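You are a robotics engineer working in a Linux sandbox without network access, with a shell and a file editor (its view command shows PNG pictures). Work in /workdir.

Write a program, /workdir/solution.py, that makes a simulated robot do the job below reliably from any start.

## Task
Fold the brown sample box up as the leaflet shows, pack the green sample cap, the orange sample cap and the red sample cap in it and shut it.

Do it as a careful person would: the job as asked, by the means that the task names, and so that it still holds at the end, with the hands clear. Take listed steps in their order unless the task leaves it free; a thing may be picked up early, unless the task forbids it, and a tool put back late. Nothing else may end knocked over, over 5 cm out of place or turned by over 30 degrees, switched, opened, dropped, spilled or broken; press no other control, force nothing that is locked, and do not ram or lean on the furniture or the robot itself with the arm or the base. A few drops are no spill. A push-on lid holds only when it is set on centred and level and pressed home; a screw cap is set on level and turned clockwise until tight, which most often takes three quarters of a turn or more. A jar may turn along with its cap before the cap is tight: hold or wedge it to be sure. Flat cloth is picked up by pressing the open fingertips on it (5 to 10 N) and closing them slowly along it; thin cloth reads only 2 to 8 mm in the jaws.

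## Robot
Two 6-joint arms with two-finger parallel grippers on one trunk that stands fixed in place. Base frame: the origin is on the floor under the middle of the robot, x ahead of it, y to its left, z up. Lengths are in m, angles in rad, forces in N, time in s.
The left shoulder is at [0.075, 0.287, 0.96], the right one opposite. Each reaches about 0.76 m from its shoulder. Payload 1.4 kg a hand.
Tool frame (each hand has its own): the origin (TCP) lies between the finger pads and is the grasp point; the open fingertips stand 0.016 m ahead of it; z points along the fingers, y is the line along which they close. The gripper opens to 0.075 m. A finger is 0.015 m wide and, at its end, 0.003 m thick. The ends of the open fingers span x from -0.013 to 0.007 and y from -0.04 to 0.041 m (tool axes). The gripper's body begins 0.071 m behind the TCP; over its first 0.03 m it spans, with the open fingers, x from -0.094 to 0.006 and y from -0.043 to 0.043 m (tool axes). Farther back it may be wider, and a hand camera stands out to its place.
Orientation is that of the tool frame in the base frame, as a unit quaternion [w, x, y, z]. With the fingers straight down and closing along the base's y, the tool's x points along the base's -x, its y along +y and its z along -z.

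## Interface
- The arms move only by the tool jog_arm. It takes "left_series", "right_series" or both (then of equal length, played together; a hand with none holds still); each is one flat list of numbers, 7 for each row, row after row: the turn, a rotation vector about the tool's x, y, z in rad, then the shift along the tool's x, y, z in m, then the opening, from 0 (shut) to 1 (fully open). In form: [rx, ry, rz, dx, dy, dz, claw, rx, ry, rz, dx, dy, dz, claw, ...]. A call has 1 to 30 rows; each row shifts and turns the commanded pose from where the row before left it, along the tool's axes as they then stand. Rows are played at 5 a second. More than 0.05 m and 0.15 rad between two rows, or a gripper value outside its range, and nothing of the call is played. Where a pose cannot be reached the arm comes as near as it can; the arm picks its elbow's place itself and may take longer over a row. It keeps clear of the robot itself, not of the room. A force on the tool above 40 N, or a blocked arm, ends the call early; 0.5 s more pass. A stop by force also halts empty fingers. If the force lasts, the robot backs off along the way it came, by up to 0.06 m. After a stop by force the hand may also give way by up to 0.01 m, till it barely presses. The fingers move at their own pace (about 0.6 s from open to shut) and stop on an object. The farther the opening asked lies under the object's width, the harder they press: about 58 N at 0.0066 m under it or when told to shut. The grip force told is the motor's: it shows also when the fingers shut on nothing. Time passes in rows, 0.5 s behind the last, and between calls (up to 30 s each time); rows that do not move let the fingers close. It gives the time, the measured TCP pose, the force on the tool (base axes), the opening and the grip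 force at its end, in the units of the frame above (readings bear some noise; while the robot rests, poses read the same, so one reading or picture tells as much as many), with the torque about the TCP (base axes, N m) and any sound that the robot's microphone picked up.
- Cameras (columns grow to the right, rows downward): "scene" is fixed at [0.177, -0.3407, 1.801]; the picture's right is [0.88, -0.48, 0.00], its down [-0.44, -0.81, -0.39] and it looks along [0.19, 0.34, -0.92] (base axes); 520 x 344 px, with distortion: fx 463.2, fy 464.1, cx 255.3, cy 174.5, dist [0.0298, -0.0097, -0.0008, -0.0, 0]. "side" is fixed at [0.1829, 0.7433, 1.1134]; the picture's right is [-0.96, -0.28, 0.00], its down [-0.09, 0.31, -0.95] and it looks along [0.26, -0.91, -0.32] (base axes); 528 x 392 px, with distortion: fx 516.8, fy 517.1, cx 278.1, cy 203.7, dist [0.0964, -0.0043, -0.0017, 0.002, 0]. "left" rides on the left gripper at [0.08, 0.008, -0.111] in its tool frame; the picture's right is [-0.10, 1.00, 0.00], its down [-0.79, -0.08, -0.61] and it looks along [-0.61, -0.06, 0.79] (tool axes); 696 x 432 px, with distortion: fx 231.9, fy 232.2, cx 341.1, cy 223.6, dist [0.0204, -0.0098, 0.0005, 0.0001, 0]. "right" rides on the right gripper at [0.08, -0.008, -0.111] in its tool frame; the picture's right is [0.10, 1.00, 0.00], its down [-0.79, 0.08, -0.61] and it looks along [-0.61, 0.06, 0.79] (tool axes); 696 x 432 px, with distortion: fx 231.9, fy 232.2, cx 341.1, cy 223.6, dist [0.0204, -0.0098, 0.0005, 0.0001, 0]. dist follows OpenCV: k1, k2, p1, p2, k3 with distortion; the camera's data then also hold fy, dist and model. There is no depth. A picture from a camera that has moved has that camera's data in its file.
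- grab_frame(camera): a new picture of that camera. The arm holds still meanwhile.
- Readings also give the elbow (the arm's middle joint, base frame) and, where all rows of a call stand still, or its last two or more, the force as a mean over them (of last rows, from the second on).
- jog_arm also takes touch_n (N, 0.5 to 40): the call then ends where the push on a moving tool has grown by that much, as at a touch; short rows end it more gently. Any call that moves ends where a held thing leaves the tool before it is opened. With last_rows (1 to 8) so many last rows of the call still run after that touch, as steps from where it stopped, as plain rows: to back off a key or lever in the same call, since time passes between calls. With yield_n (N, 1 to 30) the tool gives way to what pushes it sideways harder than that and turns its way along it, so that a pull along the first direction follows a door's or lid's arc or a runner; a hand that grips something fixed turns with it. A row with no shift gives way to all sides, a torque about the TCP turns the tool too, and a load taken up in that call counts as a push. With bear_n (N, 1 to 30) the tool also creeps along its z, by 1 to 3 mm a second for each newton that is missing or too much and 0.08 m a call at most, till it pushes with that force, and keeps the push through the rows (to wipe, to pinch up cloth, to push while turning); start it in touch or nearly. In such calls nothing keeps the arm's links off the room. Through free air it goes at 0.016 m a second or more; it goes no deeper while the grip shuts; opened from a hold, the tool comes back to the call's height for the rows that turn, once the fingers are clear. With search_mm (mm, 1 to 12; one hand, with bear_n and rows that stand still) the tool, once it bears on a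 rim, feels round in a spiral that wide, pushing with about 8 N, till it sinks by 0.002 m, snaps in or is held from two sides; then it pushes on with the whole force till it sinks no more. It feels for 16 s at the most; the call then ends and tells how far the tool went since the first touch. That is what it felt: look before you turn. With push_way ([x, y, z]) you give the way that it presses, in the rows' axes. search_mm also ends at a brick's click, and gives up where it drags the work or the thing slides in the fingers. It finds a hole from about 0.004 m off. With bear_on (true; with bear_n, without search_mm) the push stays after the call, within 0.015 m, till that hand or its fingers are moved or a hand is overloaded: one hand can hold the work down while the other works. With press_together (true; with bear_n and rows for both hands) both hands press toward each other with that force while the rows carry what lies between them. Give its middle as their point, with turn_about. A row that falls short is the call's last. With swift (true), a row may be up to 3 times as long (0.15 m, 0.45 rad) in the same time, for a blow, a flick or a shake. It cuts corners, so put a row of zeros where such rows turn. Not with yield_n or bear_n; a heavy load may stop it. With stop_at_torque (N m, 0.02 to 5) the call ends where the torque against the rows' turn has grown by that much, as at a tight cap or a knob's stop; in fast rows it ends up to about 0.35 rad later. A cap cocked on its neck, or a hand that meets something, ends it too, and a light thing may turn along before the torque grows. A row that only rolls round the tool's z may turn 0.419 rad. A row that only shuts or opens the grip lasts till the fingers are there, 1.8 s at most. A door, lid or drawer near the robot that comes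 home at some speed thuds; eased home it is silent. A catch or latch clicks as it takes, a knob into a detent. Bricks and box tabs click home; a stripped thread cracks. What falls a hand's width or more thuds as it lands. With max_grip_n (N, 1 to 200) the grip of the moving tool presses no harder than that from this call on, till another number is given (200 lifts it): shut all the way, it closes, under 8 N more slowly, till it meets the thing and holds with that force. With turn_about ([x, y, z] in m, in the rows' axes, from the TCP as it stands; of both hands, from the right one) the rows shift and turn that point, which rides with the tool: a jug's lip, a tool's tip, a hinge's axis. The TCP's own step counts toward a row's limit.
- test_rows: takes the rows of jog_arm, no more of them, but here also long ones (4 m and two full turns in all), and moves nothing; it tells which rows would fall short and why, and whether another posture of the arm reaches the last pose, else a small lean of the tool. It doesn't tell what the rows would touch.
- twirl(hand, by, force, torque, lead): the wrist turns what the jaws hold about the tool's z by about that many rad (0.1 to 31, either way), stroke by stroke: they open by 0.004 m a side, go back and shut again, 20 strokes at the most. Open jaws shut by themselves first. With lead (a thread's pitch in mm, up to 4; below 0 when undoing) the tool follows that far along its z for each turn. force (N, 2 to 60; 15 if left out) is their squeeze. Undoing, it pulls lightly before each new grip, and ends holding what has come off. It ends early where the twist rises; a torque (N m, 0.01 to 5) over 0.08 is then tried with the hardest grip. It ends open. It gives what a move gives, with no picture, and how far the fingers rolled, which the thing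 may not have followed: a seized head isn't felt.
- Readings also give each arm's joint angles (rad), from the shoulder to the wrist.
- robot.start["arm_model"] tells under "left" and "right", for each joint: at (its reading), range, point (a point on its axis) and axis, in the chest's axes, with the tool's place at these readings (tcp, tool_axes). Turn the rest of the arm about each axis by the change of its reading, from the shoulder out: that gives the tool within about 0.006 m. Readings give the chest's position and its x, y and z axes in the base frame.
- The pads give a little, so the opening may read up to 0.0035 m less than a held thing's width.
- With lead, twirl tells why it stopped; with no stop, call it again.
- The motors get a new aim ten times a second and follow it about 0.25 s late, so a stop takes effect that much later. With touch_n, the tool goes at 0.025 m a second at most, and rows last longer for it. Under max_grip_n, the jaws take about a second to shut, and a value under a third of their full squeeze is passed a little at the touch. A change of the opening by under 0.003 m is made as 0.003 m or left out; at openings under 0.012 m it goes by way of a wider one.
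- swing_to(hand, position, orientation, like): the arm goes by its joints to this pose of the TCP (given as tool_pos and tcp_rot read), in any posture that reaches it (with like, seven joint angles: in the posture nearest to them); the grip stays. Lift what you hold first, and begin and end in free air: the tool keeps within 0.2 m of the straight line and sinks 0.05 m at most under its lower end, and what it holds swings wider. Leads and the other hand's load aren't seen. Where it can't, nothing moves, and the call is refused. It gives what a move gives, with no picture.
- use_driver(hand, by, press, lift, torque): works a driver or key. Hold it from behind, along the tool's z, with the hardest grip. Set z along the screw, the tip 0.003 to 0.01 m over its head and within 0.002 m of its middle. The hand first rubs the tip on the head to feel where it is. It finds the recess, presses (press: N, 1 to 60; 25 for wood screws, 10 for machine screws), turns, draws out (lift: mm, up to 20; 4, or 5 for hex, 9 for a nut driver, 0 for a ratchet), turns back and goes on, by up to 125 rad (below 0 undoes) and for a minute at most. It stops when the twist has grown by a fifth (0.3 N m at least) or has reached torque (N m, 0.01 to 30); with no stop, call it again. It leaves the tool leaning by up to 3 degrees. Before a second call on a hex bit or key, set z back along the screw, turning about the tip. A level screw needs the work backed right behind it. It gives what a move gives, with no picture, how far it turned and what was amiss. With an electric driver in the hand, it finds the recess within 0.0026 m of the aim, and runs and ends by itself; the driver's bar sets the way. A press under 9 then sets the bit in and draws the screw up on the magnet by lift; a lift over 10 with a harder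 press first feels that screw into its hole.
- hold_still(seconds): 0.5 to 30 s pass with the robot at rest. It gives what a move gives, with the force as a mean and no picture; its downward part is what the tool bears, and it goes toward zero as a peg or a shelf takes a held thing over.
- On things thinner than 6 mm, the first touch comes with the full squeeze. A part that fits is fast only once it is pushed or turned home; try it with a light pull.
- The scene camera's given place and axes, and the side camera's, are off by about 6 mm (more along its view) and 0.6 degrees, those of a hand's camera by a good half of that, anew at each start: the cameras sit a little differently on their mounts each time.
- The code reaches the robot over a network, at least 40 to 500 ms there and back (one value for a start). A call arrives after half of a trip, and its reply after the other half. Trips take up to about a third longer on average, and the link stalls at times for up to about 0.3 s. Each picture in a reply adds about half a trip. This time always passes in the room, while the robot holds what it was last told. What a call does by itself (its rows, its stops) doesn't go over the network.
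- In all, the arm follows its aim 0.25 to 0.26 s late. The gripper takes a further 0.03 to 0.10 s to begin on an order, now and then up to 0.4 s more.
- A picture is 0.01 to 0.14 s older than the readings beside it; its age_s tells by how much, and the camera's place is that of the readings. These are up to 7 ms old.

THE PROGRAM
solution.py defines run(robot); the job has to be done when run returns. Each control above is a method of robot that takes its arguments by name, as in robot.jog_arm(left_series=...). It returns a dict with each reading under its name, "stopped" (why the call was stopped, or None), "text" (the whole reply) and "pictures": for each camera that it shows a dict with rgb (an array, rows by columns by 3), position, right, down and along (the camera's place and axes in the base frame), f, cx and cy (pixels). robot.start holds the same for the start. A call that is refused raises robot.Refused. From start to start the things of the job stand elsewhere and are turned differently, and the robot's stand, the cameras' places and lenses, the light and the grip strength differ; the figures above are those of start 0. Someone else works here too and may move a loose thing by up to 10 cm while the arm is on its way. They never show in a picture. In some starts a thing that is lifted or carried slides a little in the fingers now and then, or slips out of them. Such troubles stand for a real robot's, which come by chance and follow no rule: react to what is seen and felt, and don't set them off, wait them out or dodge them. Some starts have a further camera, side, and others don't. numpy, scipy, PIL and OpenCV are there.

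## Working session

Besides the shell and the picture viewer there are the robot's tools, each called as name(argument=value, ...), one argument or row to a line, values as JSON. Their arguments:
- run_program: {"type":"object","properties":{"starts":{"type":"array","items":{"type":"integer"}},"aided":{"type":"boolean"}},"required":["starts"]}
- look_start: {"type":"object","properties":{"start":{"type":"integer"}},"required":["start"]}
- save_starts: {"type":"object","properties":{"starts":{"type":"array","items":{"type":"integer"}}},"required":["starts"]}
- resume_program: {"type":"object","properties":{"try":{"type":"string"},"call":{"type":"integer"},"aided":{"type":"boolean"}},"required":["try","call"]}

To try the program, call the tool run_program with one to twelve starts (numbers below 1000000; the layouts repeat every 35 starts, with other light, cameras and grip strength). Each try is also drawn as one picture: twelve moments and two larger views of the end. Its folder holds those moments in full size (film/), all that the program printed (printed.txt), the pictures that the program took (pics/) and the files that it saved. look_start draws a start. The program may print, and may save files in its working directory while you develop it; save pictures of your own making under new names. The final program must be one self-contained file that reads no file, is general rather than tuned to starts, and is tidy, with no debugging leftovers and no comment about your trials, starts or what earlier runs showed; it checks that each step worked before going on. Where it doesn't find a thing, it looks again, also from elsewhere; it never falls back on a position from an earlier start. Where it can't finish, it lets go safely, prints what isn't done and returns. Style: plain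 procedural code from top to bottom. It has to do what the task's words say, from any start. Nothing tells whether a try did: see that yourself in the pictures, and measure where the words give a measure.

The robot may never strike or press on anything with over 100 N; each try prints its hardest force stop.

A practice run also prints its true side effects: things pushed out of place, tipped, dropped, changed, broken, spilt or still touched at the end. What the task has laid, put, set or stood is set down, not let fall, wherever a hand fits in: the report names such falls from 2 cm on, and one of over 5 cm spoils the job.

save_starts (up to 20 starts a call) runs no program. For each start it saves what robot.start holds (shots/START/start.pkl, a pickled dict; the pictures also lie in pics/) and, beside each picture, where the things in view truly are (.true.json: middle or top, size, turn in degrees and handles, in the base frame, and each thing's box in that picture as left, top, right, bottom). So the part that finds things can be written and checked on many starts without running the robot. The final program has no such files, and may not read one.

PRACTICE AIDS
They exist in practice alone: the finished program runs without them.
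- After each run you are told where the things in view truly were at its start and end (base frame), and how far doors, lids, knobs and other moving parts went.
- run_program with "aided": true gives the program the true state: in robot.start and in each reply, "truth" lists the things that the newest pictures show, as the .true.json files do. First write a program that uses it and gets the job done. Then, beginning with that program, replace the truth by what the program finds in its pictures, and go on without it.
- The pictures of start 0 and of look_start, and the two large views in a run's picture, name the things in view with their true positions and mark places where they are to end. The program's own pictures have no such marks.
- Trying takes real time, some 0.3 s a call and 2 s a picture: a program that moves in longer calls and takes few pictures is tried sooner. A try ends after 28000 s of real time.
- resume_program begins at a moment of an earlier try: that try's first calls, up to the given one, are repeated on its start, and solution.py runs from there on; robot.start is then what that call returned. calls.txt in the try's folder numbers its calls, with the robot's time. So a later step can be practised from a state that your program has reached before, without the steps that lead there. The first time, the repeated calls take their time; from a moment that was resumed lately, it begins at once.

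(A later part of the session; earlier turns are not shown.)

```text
truly, parts that move: brown sample box right front ear turns from 90 (shut) to 0 (open) degrees: -0 at the start, -29.8 to 144.8 on the way, 89.5 at the end; brown sample box front wall turns from 90 (shut) to 0 (open) degrees: -0 at the start, -0.2 to 90.7 on the way, 89.3 at the end; brown sample box wall top turns from 90 (shut) to 0 (open) degrees: -0 at the start, -0.1 to 98.5 on the way, 90.5 at the end; brown sample box right side turns from 90 (shut) to 0 (open) degrees: 0 at the start, 0 to 148.6 on the way, 89.6 at the end; brown sample box inner wall turns from 90 (shut) to 0 (open) degrees: 0 at the start, -2 to 111.5 on the way, 88.5 at the end; brown sample box right lid wing turns from 90 (shut) to 0 (open) degrees: 0 at the start, 0 to 152.5 on the way, 89 at the end; brown sample box right back ear turns from 90 (shut) to 0 (open) degrees: 0 at the start, -30.4 to 144.2 on the way, 89.3 at the end; brown sample box lid turns from 90 (shut) to 0 (open) degrees: -0 at the start, -2.2 to 94.6 on the way, 94.3 at the end
red cap: it isn't where it was
The box is folded, packed and shut.

start 429608: the program ran to its end; ended at 1251 s after 661 calls; force stops 1, the hardest at 40 N; side effects: none; picture: runs/074_start429608/film.png
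truly, at the start (base frame, m): brown sample box middle [0.483, 0.087, 0.741], turned 140.0 degrees; sample cap middle [0.453, 0.343, 0.753], turned -100.0 degrees; brown sample box inside top [0.482, 0.086, 0.743], turned 140.0 degrees; sample cap middle [0.35, -0.315, 0.753], turned 2.0 degrees; sample cap middle [0.55, -0.151, 0.753], turned -170.0 degrees; brown sample box lid flap middle [0.326, -0.103, 0.741], turned to 0.0 degrees (shut 90.0, open 0.0); brown sample box lid middle [0.375, -0.043, 0.741], turned to -0.0 degrees (shut 90.0, open 0.0); brown sample box right lid wing middle [0.287, 0.026, 0.741], turned to 0.0 degrees (shut 90.0, open 0.0); brown sample box right back ear middle [0.334, 0.098, 0.741], turned to 0.0 degrees (shut 90.0, open 0.0); brown sample box left lid wing middle [0.46, -0.117, 0.741], turned to 0.0 degrees (shut 90.0, open 0.0); brown sample box right side middle [0.389, 0.165, 0.741], turned to 0.0 degrees (shut 90.0, open 0.0); brown sample box back wall middle [0.428, 0.02, 0.741], turned to -0.0 degrees (shut 90.0, open 0.0); brown sample box right front ear middle [0.446, 0.233, 0.741], turned to 0.0 degrees (shut 90.0, open 0.0); brown sample box left back ear middle [0.522, -0.057, 0.741], turned to 0.0 degrees (shut 90.0, open 0.0); brown sample box front wall middle [0.539, 0.155, 0.741], turned to -0.0 degrees (shut 90.0, open 0.0); brown sample box left side middle [0.577, 0.009, 0.741], turned to 0.0 degrees (shut 90.0, open 0.0)
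truly, at the end (base frame, m): brown sample box middle [0.413, -0.067, 0.741], turned 8.0 degrees; sample cap middle [0.352, -0.087, 0.756], turned -90.0 degrees; brown sample box inside top [0.413, -0.065, 0.743], turned 8.0 degrees; sample cap middle [0.406, -0.042, 0.756], turned 11.0 degrees; sample cap middle [0.471, -0.067, 0.756], turned -162.0 degrees; brown sample box left front ear middle [0.347, -0.14, 0.762], turned to 89.5 degrees (shut 90.0, open 0.0); brown sample box wall top middle [0.422, -0.13, 0.783], turned to 90.5 degrees (shut 90.0, open 0.0); brown sample box front wall middle [0.422, -0.133, 0.762], turned to 89.3 degrees (shut 90.0, open 0.0); brown sample box inner wall middle [0.421, -0.126, 0.762], turned to 88.5 degrees (shut 90.0, open 0.0); brown sample box left side middle [0.312, -0.081, 0.762], turned to 90.2 degrees (shut 90.0, open 0.0); brown sample box lid flap middle [0.42, -0.121, 0.76], turned to 83.5 degrees (shut 90.0, open 0.0); brown sample box left lid wing middle [0.316, -0.075, 0.764], turned to 89.7 degrees (shut 90.0, open 0.0); brown sample box lid middle [0.412, -0.06, 0.779], turned to 95.9 degrees (shut 90.0, open 0.0); brown sample box left back ear middle [0.327, -0.015, 0.762], turned to 89.3 degrees (shut 90.0, open 0.0); brown sample box right front ear middle [0.497, -0.119, 0.762], turned to 89.5 degrees (shut 90.0, open 0.0); brown sample box back wall middle [0.404, 0.0, 0.762], turned to 87.1 degrees (shut 90.0, open 0.0)
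truly, parts that move: brown sample box lid flap turns from 90 (shut) to 0 (open) degrees: 0 at the start, -5.8 to 116.3 on the way, 83.5 at the end; brown sample box lid turns from 90 (shut) to 0 (open) degrees: -0 at the start, -0.9 to 95.9 on the way, 95.9 at the end; brown sample box right lid wing turns from 90 (shut) to 0 (open) degrees: 0 at the start, -0.5 to 152.6 on the way, 89.7 at the end; brown sample box right back ear turns from 90 (shut) to 0 (open) degrees: 0 at the start, -30.5 to 146.1 on the way, 89.4 at the end; brown sample box left lid wing turns from 90 (shut) to 0 (open) degrees: 0 at the start, -1 to 152.3 on the way, 89.7 at the end; brown sample box right side turns from 90 (shut) to 0 (open) degrees: 0 at the start, 0 to 148.6 on the way, 89.7 at the end; brown sample box back wall turns from 90 (shut) to 0 (open) degrees: -0 at the start, -0.6 to 90.7 on the way, 87.1 at the end; brown sample box right front ear turns from 90 (shut) to 0 (open) degrees: 0 at the start, -29.8 to 145.4 on the way, 89.5 at the end
shut the lid: a move was cut short (stopped in row 11 (right hand): the force on the tool passed its limit at 40 N (the readings are from after the stop); the commanded pose is now the measured one)
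The box is folded, packed and shut.

start 895827: the program ran to its end; ended at 1440 s after 761 calls; force stops 0; side effects: none; picture: runs/074_start895827/film.png
truly, at the start (base frame, m): brown sample box middle [0.377, -0.04, 0.741], turned -166.0 degrees; sample cap middle [0.368, 0.231, 0.753], turned 111.0 degrees; brown sample box inside top [0.377, -0.042, 0.743], turned -166.0 degrees; sample cap middle [0.272, -0.4, 0.753], turned 124.0 degrees; sample cap middle [0.415, -0.38, 0.753], turned 139.0 degrees; brown sample box right front ear middle [0.237, 0.017, 0.741], turned to -0.0 degrees (shut 90.0, open 0.0); brown sample box right lid wing middle [0.309, -0.234, 0.741], turned to 0.0 degrees (shut 90.0, open 0.0); brown sample box right side middle [0.258, -0.069, 0.741], turned to 0.0 degrees (shut 90.0, open 0.0); brown sample box front wall middle [0.356, 0.044, 0.741], turned to -0.0 degrees (shut 90.0, open 0.0); brown sample box wall top middle [0.35, 0.068, 0.741], turned to -0.0 degrees (shut 90.0, open 0.0); brown sample box inner wall middle [0.344, 0.09, 0.741], turned to 0.0 degrees (shut 90.0, open 0.0); brown sample box lid flap middle [0.435, -0.28, 0.741], turned to 0.0 degrees (shut 90.0, open 0.0); brown sample box lid middle [0.417, -0.205, 0.741], turned to -0.0 degrees (shut 90.0, open 0.0); brown sample box right back ear middle [0.279, -0.153, 0.741], turned to 0.0 degrees (shut 90.0, open 0.0); brown sample box back wall middle [0.397, -0.125, 0.741], turned to -0.0 degrees (shut 90.0, open 0.0); brown sample box left front ear middle [0.474, 0.075, 0.741], turned to -0.0 degrees (shut 90.0, open 0.0)
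truly, at the end (base frame, m): brown sample box middle [0.433, -0.331, 0.741], turned 10.0 degrees; sample cap middle [0.367, -0.309, 0.756], turned 89.0 degrees; brown sample box inside top [0.432, -0.329, 0.743], turned 10.0 degrees; sample cap middle [0.431, -0.294, 0.756], turned 123.0 degrees; sample cap middle [0.491, -0.286, 0.756], turned 160.0 degrees; brown sample box lid flap middle [0.425, -0.291, 0.889], turned to 81.9 degrees (shut 90.0, open 0.0); brown sample box lid middle [0.419, -0.258, 0.833], turned to 54.7 degrees (shut 90.0, open 0.0); brown sample box left lid wing middle [0.326, -0.291, 0.831], turned to 87.5 degrees (shut 90.0, open 0.0); brown sample box right lid wing middle [0.518, -0.255, 0.831], turned to 87.5 degrees (shut 90.0, open 0.0); brown sample box left back ear middle [0.344, -0.282, 0.762], turned to 86.8 degrees (shut 90.0, open 0.0); brown sample box back wall middle [0.418, -0.253, 0.758], turned to 52.1 degrees (shut 90.0, open 0.0); brown sample box left side middle [0.333, -0.349, 0.762], turned to 90.1 degrees (shut 90.0, open 0.0); brown sample box right back ear middle [0.498, -0.253, 0.762], turned to 86.1 degrees (shut 90.0, open 0.0); brown sample box wall top middle [0.444, -0.393, 0.783], turned to 89.7 degrees (shut 90.0, open 0.0); brown sample box inner wall middle [0.443, -0.39, 0.762], turned to 89.3 degrees (shut 90.0, open 0.0); brown sample box left front ear middle [0.37, -0.407, 0.762], turned to 89.5 degrees (shut 90.0, open 0.0)
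truly, parts that move: brown sample box right front ear turns from 90 (shut) to 0 (open) degrees: -0 at the start, -27.8 to 146.2 on the way, 89.5 at the end; brown sample box right lid wing turns from 90 (shut) to 0 (open) degrees: 0 at the start, 0 to 151.6 on the way, 87.5 at the end; brown sample box right side turns from 90 (shut) to 0 (open) degrees: 0 at the start, 0 to 148 on the way, 89.1 at the end; brown sample box front wall turns from 90 (shut) to 0 (open) degrees: -0 at the start, -0.2 to 90.7 on the way, 89.3 at the end; brown sample box wall top turns from 90 (shut) to 0 (open) degrees: -0 at the start, -0.2 to 98.5 on the way, 89.7 at the end; brown sample box inner wall turns from 90 (shut) to 0 (open) degrees: 0 at the start, -1.6 to 109.3 on the way, 89.3 at the end; brown sample box lid flap turns from 90 (shut) to 0 (open) degrees: 0 at the start, -6.7 to 137.2 on the way, 81.9 at the end; brown sample box lid turns from 90 (shut) to 0 (open) degrees: -0 at the start, -0.3 to 91.1 on the way, 54.7 at the end
Stopped: couldn't shut the lid. Not done: shutting the lid.

start 689854: the program ran to its end; ended at 1297 s after 643 calls; force stops 0; side effects: none; picture: runs/074_start689854/film.png
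truly, at the start (base frame, m): brown sample box middle [0.437, 0.03, 0.741], turned -81.0 degrees; sample cap middle [0.422, 0.367, 0.753], turned -76.0 degrees; brown sample box inside top [0.438, 0.03, 0.743], turned -81.0 degrees; sample cap middle [0.483, -0.168, 0.753], turned -160.0 degrees; sample cap middle [0.624, -0.123, 0.753], turned 81.0 degrees; brown sample box right front ear middle [0.369, -0.105, 0.741], turned to 0.0 degrees (shut 90.0, open 0.0); brown sample box inner wall middle [0.304, 0.008, 0.741], turned to 0.0 degrees (shut 90.0, open 0.0); brown sample box wall top middle [0.327, 0.012, 0.741], turned to -0.0 degrees (shut 90.0, open 0.0); brown sample box front wall middle [0.351, 0.016, 0.741], turned to -0.0 degrees (shut 90.0, open 0.0); brown sample box right side middle [0.456, -0.091, 0.741], turned to 0.0 degrees (shut 90.0, open 0.0); brown sample box left front ear middle [0.33, 0.136, 0.741], turned to 0.0 degrees (shut 90.0, open 0.0); brown sample box left side middle [0.417, 0.15, 0.741], turned to 0.0 degrees (shut 90.0, open 0.0); brown sample box right back ear middle [0.542, -0.077, 0.741], turned to 0.0 degrees (shut 90.0, open 0.0); brown sample box back wall middle [0.523, 0.044, 0.741], turned to -0.0 degrees (shut 90.0, open 0.0); brown sample box left back ear middle [0.503, 0.164, 0.741], turned to 0.0 degrees (shut 90.0, open 0.0); brown sample box right lid wing middle [0.624, -0.053, 0.741], turned to 0.0 degrees (shut 90.0, open 0.0)
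truly, at the end (base frame, m): brown sample box middle [0.368, -0.008, 0.741], turned 8.0 degrees; sample cap middle [0.307, -0.029, 0.756], turned -71.0 degrees; brown sample box inside top [0.368, -0.007, 0.743], turned 8.0 degrees; sample cap middle [0.362, 0.016, 0.756], turned -151.0 degrees; sample cap middle [0.426, -0.011, 0.756], turned 1.0 degrees; brown sample box left back ear middle [0.281, 0.043, 0.762], turned to 89.4 degrees (shut 90.0, open 0.0); brown sample box back wall middle [0.358, 0.058, 0.762], turned to 87.7 degrees (shut 90.0, open 0.0); brown sample box left front ear middle [0.302, -0.082, 0.762], turned to 89.5 degrees (shut 90.0, open 0.0); brown sample box wall top middle [0.377, -0.071, 0.783], turned to 90.6 degrees (shut 90.0, open 0.0); brown sample box front wall middle [0.377, -0.074, 0.762], turned to 89.3 degrees (shut 90.0, open 0.0); brown sample box right back ear middle [0.436, 0.066, 0.762], turned to 89.3 degrees (shut 90.0, open 0.0); brown sample box inner wall middle [0.376, -0.067, 0.762], turned to 88.4 degrees (shut 90.0, open 0.0); brown sample box lid flap middle [0.376, -0.063, 0.76], turned to 84.3 degrees (shut 90.0, open 0.0); brown sample box lid middle [0.367, -0.002, 0.779], turned to 95.3 degrees (shut 90.0, open 0.0); brown sample box left lid wing middle [0.271, -0.017, 0.764], turned to 89.1 degrees (shut 90.0, open 0.0); brown sample box left side middle [0.267, -0.023, 0.762], turned to 89.9 degrees (shut 90.0, open 0.0)
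truly, parts that move: brown sample box right front ear turns from 90 (shut) to 0 (open) degrees: 0 at the start, -30.4 to 146.8 on the way, 89.5 at the end; brown sample box inner wall turns from 90 (shut) to 0 (open) degrees: 0 at the start, -2 to 108.7 on the way, 88.4 at the end; brown sample box wall top turns from 90 (shut) to 0 (open) degrees: -0 at the start, -0.1 to 98.6 on the way, 90.6 at the end; brown sample box front wall turns from 90 (shut) to 0 (open) degrees: -0 at the start, -0.2 to 90.7 on the way, 89.3 at the end; brown sample box right side turns from 90 (shut) to 0 (open) degrees: 0 at the start, -0.1 to 148.8 on the way, 89.6 at the end; brown sample box left front ear turns from 90 (shut) to 0 (open) degrees: 0 at the start, -28.6 to 146.2 on the way, 89.5 at the end; brown sample box left side turns from 90 (shut) to 0 (open) degrees: 0 at the start, -0.1 to 148.4 on the way, 89.9 at the end; brown sample box right back ear turns from 90 (shut) to 0 (open) degrees: 0 at the start, -31 to 145 on the way, 89.3 at the end
The box is folded, packed and shut.

start 745739: the program ran to its end; ended at 1258 s after 662 calls; force stops 1, the hardest at 40 N; side effects: none; picture: runs/074_start745739/film.png
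truly, at the start (base frame, m): brown sample box middle [0.469, -0.087, 0.741], turned -51.0 degrees; sample cap middle [0.485, 0.221, 0.753], turned 63.0 degrees; brown sample box inside top [0.47, -0.086, 0.743], turned -51.0 degrees; sample cap middle [0.321, -0.296, 0.753], turned 168.0 degrees; sample cap middle [0.43, -0.386, 0.753], turned 135.0 degrees; brown sample box left side middle [0.392, 0.008, 0.741], turned to 0.0 degrees (shut 90.0, open 0.0); brown sample box left front ear middle [0.323, -0.048, 0.741], turned to 0.0 degrees (shut 90.0, open 0.0); brown sample box left back ear middle [0.46, 0.062, 0.741], turned to 0.0 degrees (shut 90.0, open 0.0); brown sample box right front ear middle [0.476, -0.238, 0.741], turned to 0.0 degrees (shut 90.0, open 0.0); brown sample box inner wall middle [0.364, -0.171, 0.741], turned to 0.0 degrees (shut 90.0, open 0.0); brown sample box wall top middle [0.382, -0.157, 0.741], turned to -0.0 degrees (shut 90.0, open 0.0); brown sample box front wall middle [0.401, -0.142, 0.741], turned to -0.0 degrees (shut 90.0, open 0.0); brown sample box left lid wing middle [0.532, 0.108, 0.741], turned to 0.0 degrees (shut 90.0, open 0.0); brown sample box back wall middle [0.537, -0.032, 0.741], turned to -0.0 degrees (shut 90.0, open 0.0); brown sample box right side middle [0.545, -0.182, 0.741], turned to 0.0 degrees (shut 90.0, open 0.0); brown sample box lid middle [0.601, 0.019, 0.741], turned to -0.0 degrees (shut 90.0, open 0.0)
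truly, at the end (base frame, m): brown sample box middle [0.375, -0.064, 0.741], turned 8.0 degrees; sample cap middle [0.32, -0.082, 0.756], turned 61.0 degrees; brown sample box inside top [0.375, -0.062, 0.743], turned 8.0 degrees; sample cap middle [0.369, -0.042, 0.756], turned 160.0 degrees; sample cap middle [0.434, -0.067, 0.756], turned 143.0 degrees; brown sample box left front ear middle [0.309, -0.137, 0.762], turned to 89.5 degrees (shut 90.0, open 0.0); brown sample box wall top middle [0.384, -0.127, 0.782], turned to 93.7 degrees (shut 90.0, open 0.0); brown sample box front wall middle [0.384, -0.13, 0.762], turned to 89.3 degrees (shut 90.0, open 0.0); brown sample box inner wall middle [0.383, -0.123, 0.762], turned to 85.3 degrees (shut 90.0, open 0.0); brown sample box lid flap middle [0.383, -0.118, 0.76], turned to 83.5 degrees (shut 90.0, open 0.0); brown sample box left side middle [0.275, -0.078, 0.762], turned to 90.1 degrees (shut 90.0, open 0.0); brown sample box left lid wing middle [0.278, -0.072, 0.764], turned to 88.3 degrees (shut 90.0, open 0.0); brown sample box right front ear middle [0.459, -0.116, 0.762], turned to 89.5 degrees (shut 90.0, open 0.0); brown sample box lid middle [0.374, -0.057, 0.779], turned to 95.9 degrees (shut 90.0, open 0.0); brown sample box back wall middle [0.366, 0.003, 0.762], turned to 87.1 degrees (shut 90.0, open 0.0); leaflet middle [0.557, 0.506, 0.873], turned -89.0 degrees
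truly, parts that move: brown sample box left side turns from 90 (shut) to 0 (open) degrees: 0 at the start, 0 to 149 on the way, 90.1 at the end; brown sample box left front ear turns from 90 (shut) to 0 (open) degrees: 0 at the start, -31.5 to 145.2 on the way, 89.5 at the end; brown sample box left back ear turns from 90 (shut) to 0 (open) degrees: 0 at the start, -32.1 to 145.6 on the way, 89.3 at the end; brown sample box right front ear turns from 90 (shut) to 0 (open) degrees: 0 at the start, -27.8 to 144.9 on the way, 89.5 at the end; brown sample box inner wall turns from 90 (shut) to 0 (open) degrees: 0 at the start, -1.7 to 101.2 on the way, 85.3 at the end; brown sample box wall top turns from 90 (shut) to 0 (open) degrees: -0 at the start, -0 to 98.6 on the way, 93.7 at the end; brown sample box front wall turns from 90 (shut) to 0 (open) degrees: -0 at the start, -0.5 to 90.6 on the way, 89.3 at the end; brown sample box left lid wing turns from 90 (shut) to 0 (open) degrees: 0 at the start, -0.1 to 151.7 on the way, 88.3 at the end
green cap: the left hand isn't holding the cap, or holds card with it
shut the lid: a move was cut short (stopped in row 11 (right hand): the force on the tool passed its limit at 40 N (the readings are from after the stop); the commanded pose is now the measured one)
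The box is folded, packed and shut.
```

```bash
cd /workdir; ls; ls runs | tail -20; wc -l src/*.py; cat runs/074_start237854/printed.txt; cat runs/074_start895827/printed.txt
```

```text
b.sh
cal.py
cal2.py
cal3.py
callat.sh
capm.py
col.py
col2.py
d2.py
d2.sh
design.py
dry.py
dry2.py
exp
fit0.py
flap.py
flap2.py
geo.py
kfit.py
kfit2.py
kin.py
last.sh
ld.py
lg.py
lib0.py
lib1.py
lib2.py
lib3.py
maps.pkl
maps.py
mk.sh
mont.py
out.txt
pics
poses.pkl
probe.pkl
runs
s2.sh
scan.py
shots
show.sh
solution.py
src
start0
sv.sh
t.py
t2.py
v
vis.py
wing.py
wing2.py
068_start91
068_start94
068_start96
069_start0
070_start101
071_start101
072_start101
073_start101
074_start237854
074_start326933
074_start414772
074_start429608
074_start437406
074_start468661
074_start538290
074_start551207
074_start6337
074_start689854
074_start745739
074_start895827
  355 src/a_arms.py
  282 src/b_sight.py
  178 src/c_setup.py
  315 src/d_moves.py
  120 src/dbg.py
  178 src/e_caps.py
  396 src/f_steps.py
   22 src/z_run.py
 1846 total
Stopped: the flat box wasn't seen well enough to calibrate the arms. Not done: finding the things, the sides, the ears, the front wall, the back wall, the wings and the flap, packing the caps, shutting the lid.
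Stopped: couldn't shut the lid. Not done: shutting the lid.
```

```bash
cd /workdir; cat src/b_sight.py
```

```text
# ---------------------------------------------------------------- box model

def rectangle(u0, u1, v0, v1):
    return [(u0, v0), (u1, v0), (u1, v1), (u0, v1)]


def blank_panels():
    """name -> (parent, a point on the crease, the way the panel points when flat, convex outlines), in mm."""
    panels = {
        "front": ("base", (-66.7, 0), (-1, 0), [rectangle(-107.7, -66.7, -101.5, 101.5)]),
        "top": ("front", (-107.7, 0), (-1, 0), [rectangle(-114.5, -107.7, -97, 97)]),
        "inner": ("top", (-114.5, 0), (-1, 0), [rectangle(-154.5, -114.5, -97, 97), rectangle(-157.5, -154, 40, 73),
                                                rectangle(-157.5, -154, -73, -40)]),
        "back": ("base", (66.6, 0), (1, 0), [rectangle(66.6, 107.5, -101.5, 101.5)]),
        "lid": ("back", (107.5, 0), (1, 0), [rectangle(107.5, 230.5, -97, 97)]),
        "flap": ("lid", (230.5, 0), (1, 0), [[(230.5, -91), (262.7, -80), (262.7, 80), (230.5, 91)]])}
    front_ear = np.array([(-63.2, 104.5), (-116.8, 104.5), (-116.8, 130.2), (-100, 141), (-63.2, 141)])
    back_ear = np.array([(63.2, 104.5), (110, 104.5), (110, 130.5), (92, 141), (63.2, 141)])
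    wing = np.array([(114, 97), (117, 107.5), (127, 118.5), (137, 124.5), (149, 129.5), (210.5, 129.5), (222, 97)])
    for name, s in SIDE.items():
        panels[name + " side"] = ("base", (0, s * 101.5), (0, s), [rectangle(-63.2, 63.2, s * 101.5, s * 142.5)])
        panels[name + " front ear"] = (name + " side", (-63.2, 0), (-1, 0), [front_ear * (1, s)])
        panels[name + " back ear"] = (name + " side", (63.2, 0), (1, 0), [back_ear * (1, s)])
        panels[name + " wing"] = ("lid", (0, s * 97), (0, s), [wing * (1, s)])
    return panels


def flat(points):
    return np.insert(np.asarray(points, float), 2, 0, axis=-1)


def edge_samples(outline):
    """Points every few millimetres along an outline, with the outward direction at each."""
    samples = []
    for a, b in zip(outline, np.roll(outline, -1, axis=0)):
        length = norm(b - a)
        out = np.cross(b - a, UP) / length
        out *= np.sign(out @ (a - outline.mean(0)))
        samples += [(a + (b - a) * s / length, out) for s in np.arange(length % 0.005 / 2 + 0.0025, length, 0.005)]
    return np.array(samples)


PANELS = blank_panels()
OUTLINES = [("base", flat(rectangle(-66.7, 66.6, -101.5, 101.5)) / 1000)]
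OUTLINES += [(name, flat(outline) / 1000) for name, panel in PANELS.items() for outline in panel[3]]
EDGES = [edge_samples(outline) for _, outline in OUTLINES]
HALF_CARD = 0.0015
POSE = ("x", "y", "yaw")


def panel_frames(box):
    """For each panel, the shift and turn that take its flat outline to the base frame."""
    frames = {"base": (np.array([box["x"], box["y"], TABLE + HALF_CARD]), about(UP, box["yaw"]))}
    for name, (parent, crease, out, _) in PANELS.items():
        place, turn = frames[parent]
        crease, fold = flat(crease) / 1000, about((out[1], -out[0], 0), box[name])
        frames[name] = place + turn @ (crease - fold @ crease), turn @ fold
    return frames


def solids(box):
    """The corners of each convex piece of card, in the base frame."""
    frames = panel_frames(box)
    return [frames[name][0] + np.vstack([outline + HALF_CARD * UP, outline - HALF_CARD * UP]) @ frames[name][1].T
            for name, outline in OUTLINES]


def edge_points(box):
    """For each edge sample: its place, the outward direction and the panel's normal, in the base frame."""
    frames = panel_frames(box)
    parts = []
    for (name, _), samples in zip(OUTLINES, EDGES):
        place, turn = frames[name]
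        parts.append([place + samples[:, 0] @ turn.T, samples[:, 1] @ turn.T, np.tile(turn[:, 2], (len(samples), 1))])
    return [np.vstack(column) for column in zip(*parts)]


def paint(shape, pieces):
    mask = np.zeros(shape, np.uint8)
    for piece in pieces:
        cv2.fillConvexPoly(mask, cv2.convexHull(np.int32(np.clip(piece, -4000, 4000) * 8)), 1, shift=3)
    return mask


def along(u, v, z):
    """A direction or force in the box's axes."""
    return about(UP, NOW.box["yaw"]) @ np.array([u, v, z], float)


def spot(u, v, z=0.0):
    """A place in the box's frame."""
    return np.array([NOW.box["x"], NOW.box["y"], TABLE]) + along(u, v, z) / 1000


def in_box(place):
    return about(UP, -NOW.box["yaw"]) @ (place - spot(0, 0)) * 1000


# ---------------------------------------------------------------- pictures

MOUNT = {"left": (np.array([0.0804, 0.0078, -0.111]), rot([-0.4963, -0.5477, 1.6016])),
         "right": (np.array([0.0804, -0.0079, -0.1104]), rot([-0.5335, -0.4838, 1.4154]))}
CELL = 0.004
GRID = np.stack(np.meshgrid(np.arange(0, 0.9, CELL), np.arange(-0.7, 0.7, CELL), indexing="ij"), axis=-1)
CARD_OVER_TABLE = 0.18  # how much warmer card is than the table, as the log of red over blue
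TABLE_TINT = np.array([0.08, 0, -0.15])


def mount(hand, error):
    """The camera's pose in the tool frame. The last six entries of error are its shift and turn."""
    return MOUNT[hand][0] + error[11:14], rot(error[14:17]) @ MOUNT[hand][1]


def camera_pose(hand, q, error):
    (place, turn), (offset, tilt) = true_pose(hand, q, error), mount(hand, error)
    return place + turn @ offset, turn @ tilt


def project(view, points, pose=None):
    place, turn = pose or view.pose
    seen = (points - place) @ turn
    x, y = np.moveaxis(seen[..., :2] / np.maximum(seen[..., 2:], 1e-3), -1, 0)
    k1, k2, p1, p2, k3 = view.dist
    r2 = np.minimum(x * x + y * y, 4)
    gain = 1 + r2 * (k1 + r2 * (k2 + r2 * k3))
    return np.stack([view.f * (x * gain + 2 * p1 * x * y + p2 * (r2 + 2 * x * x)) + view.cx,
                     view.fy * (y * gain + p1 * (r2 + 2 * y * y) + 2 * p2 * x * y) + view.cy], axis=-1)


def from_above(view, image, height=0.0):
    """An image as it falls on a level plane over the table, cell by cell of GRID."""
    pixels = np.float32(project(view, np.insert(GRID, 2, TABLE + height, axis=-1)))
    return cv2.remap(np.float32(image), pixels[..., 0], pixels[..., 1], cv2.INTER_LINEAR)


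def cell(points):
    """Places as (column, row) of GRID."""
    return ((points[..., :2] - GRID[0, 0]) / CELL)[..., ::-1]


def sample(image, pixels):
    return map_coordinates(image, [pixels[..., 1], pixels[..., 0]], order=1)


def table_warmth(camera, warmths):
    """Until the table is mapped, it is the cooler of two common warmths; from then on, what those views agreed on."""
    if NOW.free is not None:
        return np.median(NOW.table_warmth[camera])
    counts = gaussian_filter1d(np.histogram(warmths, 80, (0, 0.8))[0] + 1.0, 1.5)
    shift = round(CARD_OVER_TABLE * 100)
    table = (8.5 + np.argmax(counts[8:46] * counts[8 + shift:46 + shift])) / 100
    NOW.table_warmth.setdefault(camera, []).append(table)
    return table


def classify(view):
    """Adds card (1 on card, -1 on the table, 0 on anything else) and the log colours, less those of the table."""
    logs = np.log(cv2.GaussianBlur(np.float32(view.rgb), (0, 0), 0.8) + 2)
    red, green, blue = np.moveaxis(logs, -1, 0)
    view.warmth = red - blue
    beige = (np.abs(green - (red + blue) / 2) < 0.12) & (red > np.log(30))
    near = (np.abs(GRID - (0.4, 0)) < (0.22, 0.4)).all(-1) & (from_above(view, beige) > 0.99)
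    light, warmth = from_above(view, red)[near], from_above(view, view.warmth)[near]
    view.light = red - np.percentile(np.append(light, 0), 80)
    excess = view.warmth - table_warmth(view.camera, warmth[from_above(view, view.light)[near] > -0.7])
    known = beige & (excess > -0.09) & (excess < 0.42) & ((view.light > -1) | (excess > CARD_OVER_TABLE))
    view.card = np.float32(np.clip((excess - CARD_OVER_TABLE / 2) / 0.05, -1, 1) * known)
    bare = logs[(view.card < -0.9) & (view.light > -0.5)]
    view.colours = np.moveaxis(logs - (np.median(bare, axis=0) if len(bare) > 300 else TABLE_TINT), -1, 0)
    return view


def take_view(camera):
    """A new picture with the camera's true pose. A hand camera's given pose tells the joint readings for it."""
    view = SimpleNamespace(**NOW.robot.grab_frame(camera=camera)["pictures"][camera], camera=camera)
    axes = Rotation.from_matrix(np.array([view.right, view.down, view.along]).T).as_matrix()
    view.pose = np.array(view.position), axes
    if camera in HANDS:
        turn = axes @ MOUNT[camera][1].T
        view.q = less_play(camera, inverse(camera, view.position - turn @ MOUNT[camera][0], turn))
        view.pose = camera_pose(camera, view.q, ARM[camera].error)
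    return classify(view)


# ---------------------------------------------------------------- finding the box

def silhouette(view, box, pose=None):
    return paint(view.card.shape, [project(view, solid, pose) for solid in solids(box)])


def search(views, box, turns, reach):
    """Slides the box's outline over the table in the given turns, and gives the box where it fits best."""
    maps = [from_above(view, view.card, 0.003) for view in views]
    middle = np.array([box["x"], box["y"]])
    half = 90
    found = []
    for turn in turns:
        score = 0
        for view, seen in zip(views, maps):
            eye = view.pose[0]
            shadows = [eye + (solid - eye) * (eye[2] - TABLE - 0.003) / np.maximum(eye[2] - solid[:, 2:], 0.02)
                       for solid in solids({**box, "yaw": box["yaw"] + turn})]
            mask = paint((2 * half + 1,) * 2, [cell(shadow) - cell(middle) + half for shadow in shadows])
            score = score + cv2.filter2D(seen, -1, 2.0 * mask - cv2.dilate(mask, np.ones((9, 9))),
                                         borderType=cv2.BORDER_CONSTANT)
        score[np.linalg.norm(GRID - middle, axis=-1) > reach] = -np.inf
        x, y = GRID.reshape(-1, 2)[score.argmax()]
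        found.append((score.max(), {**box, "x": x, "y": y, "yaw": box["yaw"] + turn}))
    return max(found, key=lambda pair: pair[0])[1]


def match_edges(view, box, pose, reach):
    """Looks for the step from card to table within reach pixels of each edge on the box's silhouette."""
    places, outs, normals = edge_points(box)
    middle = project(view, places, pose)
    across = (project(view, places + 0.001 * np.cross(outs, normals), pose) - middle)[:, ::-1] * (1, -1)
    across /= np.linalg.norm(across, axis=1, keepdims=True) + 1e-9
    across *= np.sign(((project(view, places + 0.001 * outs, pose) - middle) * across).sum(1))[:, None]
    faces = HALF_CARD * np.sign(((project(view, places + 0.001 * normals, pose) - middle) * across).sum(1))[:, None]
    pixels = project(view, places + faces * normals, pose)
    mask = np.float32(silhouette(view, box, pose))
    exposed = sum(sample(mask, pixels + across * far) for far in (2.5, 4.5, 7)) < 0.1
    exposed &= ((np.abs(sample(view.card, pixels + across * 4)) > 0.3)
                & (np.abs(sample(view.card, pixels - across * 4)) > 0.3))
    offsets = np.arange(-reach - 5, reach + 5.1, 0.5)
    lines = pixels[:, None] + across[:, None] * offsets[:, None]
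    means = uniform_filter1d(sample(view.card, lines), 7, axis=1)
    steps = means[:, :-12] - means[:, 12:]
    slopes = -gaussian_filter1d(sample(view.warmth, lines), 2, axis=1, order=1)[:, 6:-6] * (steps > 1.2)
    best = np.clip((slopes * (1 - 0.3 * np.abs(offsets[6:-6]) / reach)).argmax(1), 2, slopes.shape[1] - 3)
    window = best[:, None] + np.arange(-2, 3)
    weights = np.maximum(np.take_along_axis(slopes, window, 1), 0) ** 2
    found = (weights * offsets[6:-6][window]).sum(1) / (weights.sum(1) + 1e-12)
    good = np.flatnonzero(exposed & (weights.min(1) > 0) & (np.abs(found) < reach))
    return SimpleNamespace(index=good, faces=faces[good], across=across[good], exposed=int(exposed.sum()),
                           pixels=pixels[good] + across[good] * found[good, None])


def fit(views, box, spread, slack, reaches):
    """Fits the box's entries named in spread, and each camera's pose within slack (m, rad), to the card's edges."""
    names = list(spread)
    scales = np.r_[list(spread.values()), np.tile(np.repeat(slack, 3), len(views))]

    def unpack(x):
        x = x * scales
        moved = {**box, **{name: box[name] + change for name, change in zip(names, x)}}
        shifts = x[len(names):].reshape(-1, 6)
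        return moved, [(view.pose[0] + s[:3], rot(s[3:]) @ view.pose[1]) for view, s in zip(views, shifts)]

    def misses(x):
        moved, poses = unpack(x)
        places, _, normals = edge_points(moved)
        return np.concatenate([((project(view, places[m.index] + m.faces * normals[m.index], pose) - m.pixels)
                                * m.across).sum(1) for view, pose, m in zip(views, poses, matches)])

    x = np.zeros(len(scales))
    for reach in reaches:
        moved, poses = unpack(x)
        matches = [match_edges(view, moved, pose, reach) for view, pose in zip(views, poses)]
        for _ in range(4):
            miss = misses(x)
            weight = 1 / np.sqrt(1 + (miss / max(0.7, reach / 5)) ** 2)
            slope = np.array([misses(x + 1e-4 * unit) - miss for unit in np.eye(len(x))]).T / 1e-4 * weight[:, None]
            certainty = slope.T @ slope + np.eye(len(x))
            x = x - np.linalg.solve(certainty, slope.T @ (miss * weight) + x)
    moved, poses = unpack(x)
    hits = int((np.abs(misses(x)) < 1.2).sum())
    return SimpleNamespace(box=moved, poses=poses, hits=hits, share=hits / max(1, sum(m.exposed for m in matches)),
                           doubt=np.linalg.inv(certainty) * np.outer(scales, scales))


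def coverage(views, box):
    """How much more card than table the box's silhouettes cover, in pixels."""
    return sum(view.card[silhouette(view, box) > 0].sum() for view in views)


def scan(views, box, name, low, high):
    """The angle of one crease that covers best; the present one, where the pictures don't tell."""
    return max(np.arange(low, high + 1, 4.0),
               key=lambda a: coverage(views, {**box, name: a}) - 0.5 * abs(a - box[name]))
```

```bash
cd /workdir; cat src/c_setup.py; cat src/z_run.py
```

```text
# ---------------------------------------------------------------- calibration

# x, y toward the hand's own side, height, then yaw, pitch and roll toward the other side
CALIBRATION_POSES = ((0.36, 0.14, 0.20, 0, 8, 12), (0.36, 0.24, 0.13, 75, 15, 0), (0.38, 0.17, 0.09, 0, 12, 50),
                     (0.45, 0.08, 0.11, 10, 28, 0), (0.35, 0.05, 0.10, 10, 25, -35), (0.36, 0.02, 0.10, -55, 0, 12),
                     (0.29, 0.06, 0.10, 20, 0, 0))
ARM_DOUBT = np.repeat([0.04, 0.006, 0.014, 0.003, 0.006], [6, 3, 2, 3, 3])
FINGER_APEXES = np.array([(0.0065, -0.0395, 0.016), (0.0065, 0.0395, 0.016)])


def resting(hand):
    return to(np.array([0.27, 0.32 * SIDE[hand] - 0.02, 0.91]), facing(0))


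def rest(*hands):
    away = [hand for hand in hands if norm(ARM[hand].aim["at"] - resting(hand)["at"]) > 0.02]
    if away:
        travel({hand: resting(hand) for hand in away})


def find_apexes(view):
    """Where the two open fingertips end in a hand camera's picture; not a number where the background is dark."""
    apexes = np.full((2, 2), np.nan)
    for k, (column, line) in enumerate(np.int32(project(view, FINGER_APEXES, MOUNT[view.camera]))):
        patch = np.float32(view.rgb[line - 16:line + 16, column - 20:column + 20, 0])
        patch = cv2.resize(cv2.GaussianBlur(patch, (0, 0), 0.6), None, fx=4, fy=4, interpolation=cv2.INTER_CUBIC)
        dark, light = np.percentile(patch, 2), np.median(patch[:40])
        labels = cv2.connectedComponents(np.uint8(patch < (dark + light) / 2))[1]
        lines, columns = np.nonzero(labels == np.bincount(labels[-1], minlength=2)[1:].argmax() + 1)
        if light > 2 * dark and len(lines) and lines.min() > 8:
            apexes[k] = column - 20.375 + columns[lines < lines.min() + 4].mean() / 4, line - 16.5 + lines.min() / 4
    return apexes


def fit_arms(views, box):
    """Fits both arms' errors to the camera poses seen against the blank. Gives the worst view's misfit."""
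    middle = np.array([box["x"], box["y"], TABLE])
    noise = np.diag(np.repeat([0.0005, 0.002], 3) ** 2)
    weights = [np.linalg.cholesky(np.linalg.inv(view.doubt + noise)).T for view in views]
    apexes = {view.camera: (view, np.ma.median(np.ma.masked_invalid(
        [other.apexes for other in views if other.camera == view.camera]), axis=0)) for view in views}
    scales = np.r_[ARM_DOUBT, ARM_DOUBT, 0.03, 0.03, 0.1]

    def misses(x):
        x = x * scales
        errors, shift, turn = dict(zip(HANDS, x[:34].reshape(2, 17))), flat(x[34:36]), rot(x[36] * UP)
        parts = []
        for view, weight in zip(views, weights):
            place, axes = camera_pose(view.camera, view.q, errors[view.camera])
            seen_place, seen_axes = middle + shift + turn @ (view.seen[0] - middle), turn @ view.seen[1]
            parts.append(weight @ np.r_[place - seen_place, rotvec(axes @ seen_axes.T)])
        for hand, (view, pixels) in apexes.items():
            expected = project(view, FINGER_APEXES, mount(hand, errors[hand]))
            parts.append(np.ma.filled(expected - pixels, 0).ravel() / 0.6)
        return np.concatenate(parts + [x / scales])

    result = least_squares(misses, np.zeros(len(scales)), loss="soft_l1", f_scale=2, ftol=1e-4)
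    x = result.x * scales
    for hand, error in zip(HANDS, x[:34].reshape(2, 17)):
        ARM[hand].error = error
        aim_here(hand)
    for view in views:
        view.pose = camera_pose(view.camera, view.q, ARM[view.camera].error)
    NOW.box = {**box, "x": box["x"] + x[34], "y": box["y"] + x[35], "yaw": box["yaw"] + np.degrees(x[36])}
    return np.sqrt((result.fun[:6 * len(views)].reshape(-1, 6) ** 2).mean(1)).max()


def sight_blank(view, box):
    """Adds to a view the pose that its camera must have if the flat blank lies as box says."""
    near = search([view], box, np.arange(-9, 10, 3), 0.08)
    turn = about(UP, box["yaw"] - near["yaw"])
    place = flat([box["x"], box["y"]]) + turn @ (view.pose[0] - flat([near["x"], near["y"]]))
    result = fit([SimpleNamespace(**{**vars(view), "pose": (place, turn @ view.pose[1])})], box, {}, (0.015, 0.06),
                 (20, 14, 9, 6, 4, 3))
    view.seen, view.doubt, view.apexes = result.poses[0], result.doubt * 2, find_apexes(view)
    return result.hits > 60 and result.share > 0.75


def calibrate():
    """Finds the flat blank and looks at it from many postures with each hand."""
    for _ in range(3):
        travel({hand: dict(resting(hand), gap=75) for hand in HANDS}, hold=3)
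        overview = [take_view(camera) for camera in ("scene", *HANDS)]
        blank = {"x": 0.4, "y": 0.0, "yaw": 0.0, **dict.fromkeys(PANELS, 0.0)}
        blank = search(overview, blank, np.arange(0, 360, 6), 0.35)
        views = []
        for hand in HANDS:
            s = SIDE[hand]
            for x, y, height, yaw, pitch, roll in CALIBRATION_POSES:
                travel({hand: to(np.array([x, s * y, TABLE + height]), facing(-s * yaw, pitch, -s * roll))}, hold=4)
                settle(hand, tries=0)
                view = take_view(hand)
                if sight_blank(view, blank):
                    views.append(view)
                    if len(views) == 1 or views[-2].camera != hand:
                        fit_arms(views, blank)
            travel({hand: to(np.array([0.3, s * 0.15, 0.9]), facing(0))})
            rest(hand)
        if all(sum(view.camera == hand for view in views) >= 5 for hand in HANDS) and fit_arms(views, blank) < 3:
            for view in overview[1:]:
                view.pose = camera_pose(view.camera, view.q, ARM[view.camera].error)
            return overview + views
    raise Trouble("the flat box wasn't seen well enough to calibrate the arms")


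# ---------------------------------------------------------------- table and caps

CAPS = ("green", "orange", "red")
CAP_RADIUS, CAP_HEIGHT = 0.029, 0.026


def cap_colours(view):
    red, green, blue = view.colours
    fiery = (red - green > 0.28) & (red - blue > 0.5)
    yellowish = green - blue > 0.4 * (red - green)
    return {"green": (green - red > 0.35) & (green - blue > 0.22),
            "orange": fiery & yellowish, "red": fiery & ~yellowish}


def find_cap(views, colour):
    """The place of a cap in the nearest view that shows it whole, or None."""
    found = []
    for view in views:
        mask = np.uint8(from_above(view, cap_colours(view)[colour], CAP_HEIGHT / 2) > 0.5)
        for contour in cv2.findContours(mask, cv2.RETR_EXTERNAL, cv2.CHAIN_APPROX_SIMPLE)[0]:
            moments = cv2.moments(cv2.convexHull(contour))
            if moments["m00"] < 80:
                continue
            place = GRID[0, 0] + CELL * np.array([moments["m01"], moments["m10"]]) / moments["m00"]
            sight = np.append(place, TABLE) - view.pose[0]
            radius = CAP_RADIUS - CELL / 2
            whole = np.pi * radius ** 2 + 2 * radius * CAP_HEIGHT * norm(sight[:2]) / -sight[2]
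            misfit = abs(moments["m00"] * CELL ** 2 / whole - 1)
            if misfit < 0.25 and place[0] < 0.78 and abs(place[1]) < 0.58:
                looming = 0.004 * sight[:2] / max(norm(sight[:2]), 0.05)  # the rim is nearer the lens than the foot
                found.append((norm(sight) + 2 * misfit, *(place - looming)))
    return np.array(min(found)[1:]) if found else None


def footprint(pieces):
    return paint(GRID.shape[:2], [cell(piece) for piece in pieces])


def distances(marked):
    """For each cell of GRID, how far it is to the nearest marked one."""
    return distance_transform_edt(marked == 0) * CELL if marked.any() else np.ones(marked.shape)


def room(start, way):
    """How far the free table goes from a place in a direction."""
    steps = np.arange(0, 0.8, CELL)
    return steps[np.argmin(sample(np.float32(NOW.free), cell(np.array(start) + np.outer(steps, way))) > 0.5)]


def table_edges():
    """The x of the table's near edge, the x where the free table ends ahead, and the y of its right edge."""
    far = 0.4 + min(room((0.4, y), (1, 0)) for y in (-0.1, 0, 0.1))
    return 0.4 - room((0.4, 0), (-1, 0)), far, -room((0.4, 0), (0, -1))


def map_table(views):
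    """Marks the cells that more views show as table or card than as floor, leaflet or anything else."""
    votes = 0
    for view in views:
        labels = cv2.connectedComponents(cv2.erode(np.uint8(view.card != 0), np.ones((3, 3))))[1]
        table = (labels > 0) & (np.bincount(labels.ravel())[labels] > 6000)
        grey = (view.light < -0.7) & (view.colours[1] - view.colours[0] < 0.23)
        caps = cv2.dilate(np.uint8(sum(cap_colours(view).values())), np.ones((9, 9))) > 0
        votes = votes + from_above(view, np.where(table, 1, np.where(grey | caps, 0, -1)))
    disc = cv2.getStructuringElement(cv2.MORPH_ELLIPSE, (19, 19))
    free = cv2.morphologyEx(np.uint8(votes > 0.5), cv2.MORPH_CLOSE, disc) & (votes > -1.5)
    labels = cv2.connectedComponents(cv2.morphologyEx(free, cv2.MORPH_OPEN, disc))[1]
    free = binary_fill_holes(labels == np.bincount(labels[labels > 0]).argmax())
    bare = free & (distances(footprint(solids(NOW.box))) > 0.02)  # the blank may overhang the table's edge
    NOW.free = free & (footprint([GRID[bare]]) > 0)
    near, _, right = table_edges()
    NOW.leaflets = distances(~NOW.free & (GRID[..., 0] > near + 0.08) & (GRID[..., 1] > right + 0.05))


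def begin(robot):
    NOW.robot, NOW.reply = robot, robot.start
    for hand, arm in ARM.items():
        arm.error, arm.friction = np.zeros(17), np.array([JOINT_FRICTION, JOINT_FRICTION])
        arm.aim = dict(gap=gap(hand), point=fingertip())
        rebase(hand)
        aim_here(hand)


def run(robot):
    begin(robot)
    for done, (_, step) in enumerate(STEPS):
        try:
            step()
        except (Trouble, robot.Refused) as trouble:
            print(f"Stopped: {trouble}. Not done: {', '.join(name for name, _ in STEPS[done:])}.")
            back_off()
            return
    rest(*HANDS)
    print("The box is folded, packed and shut.")
```

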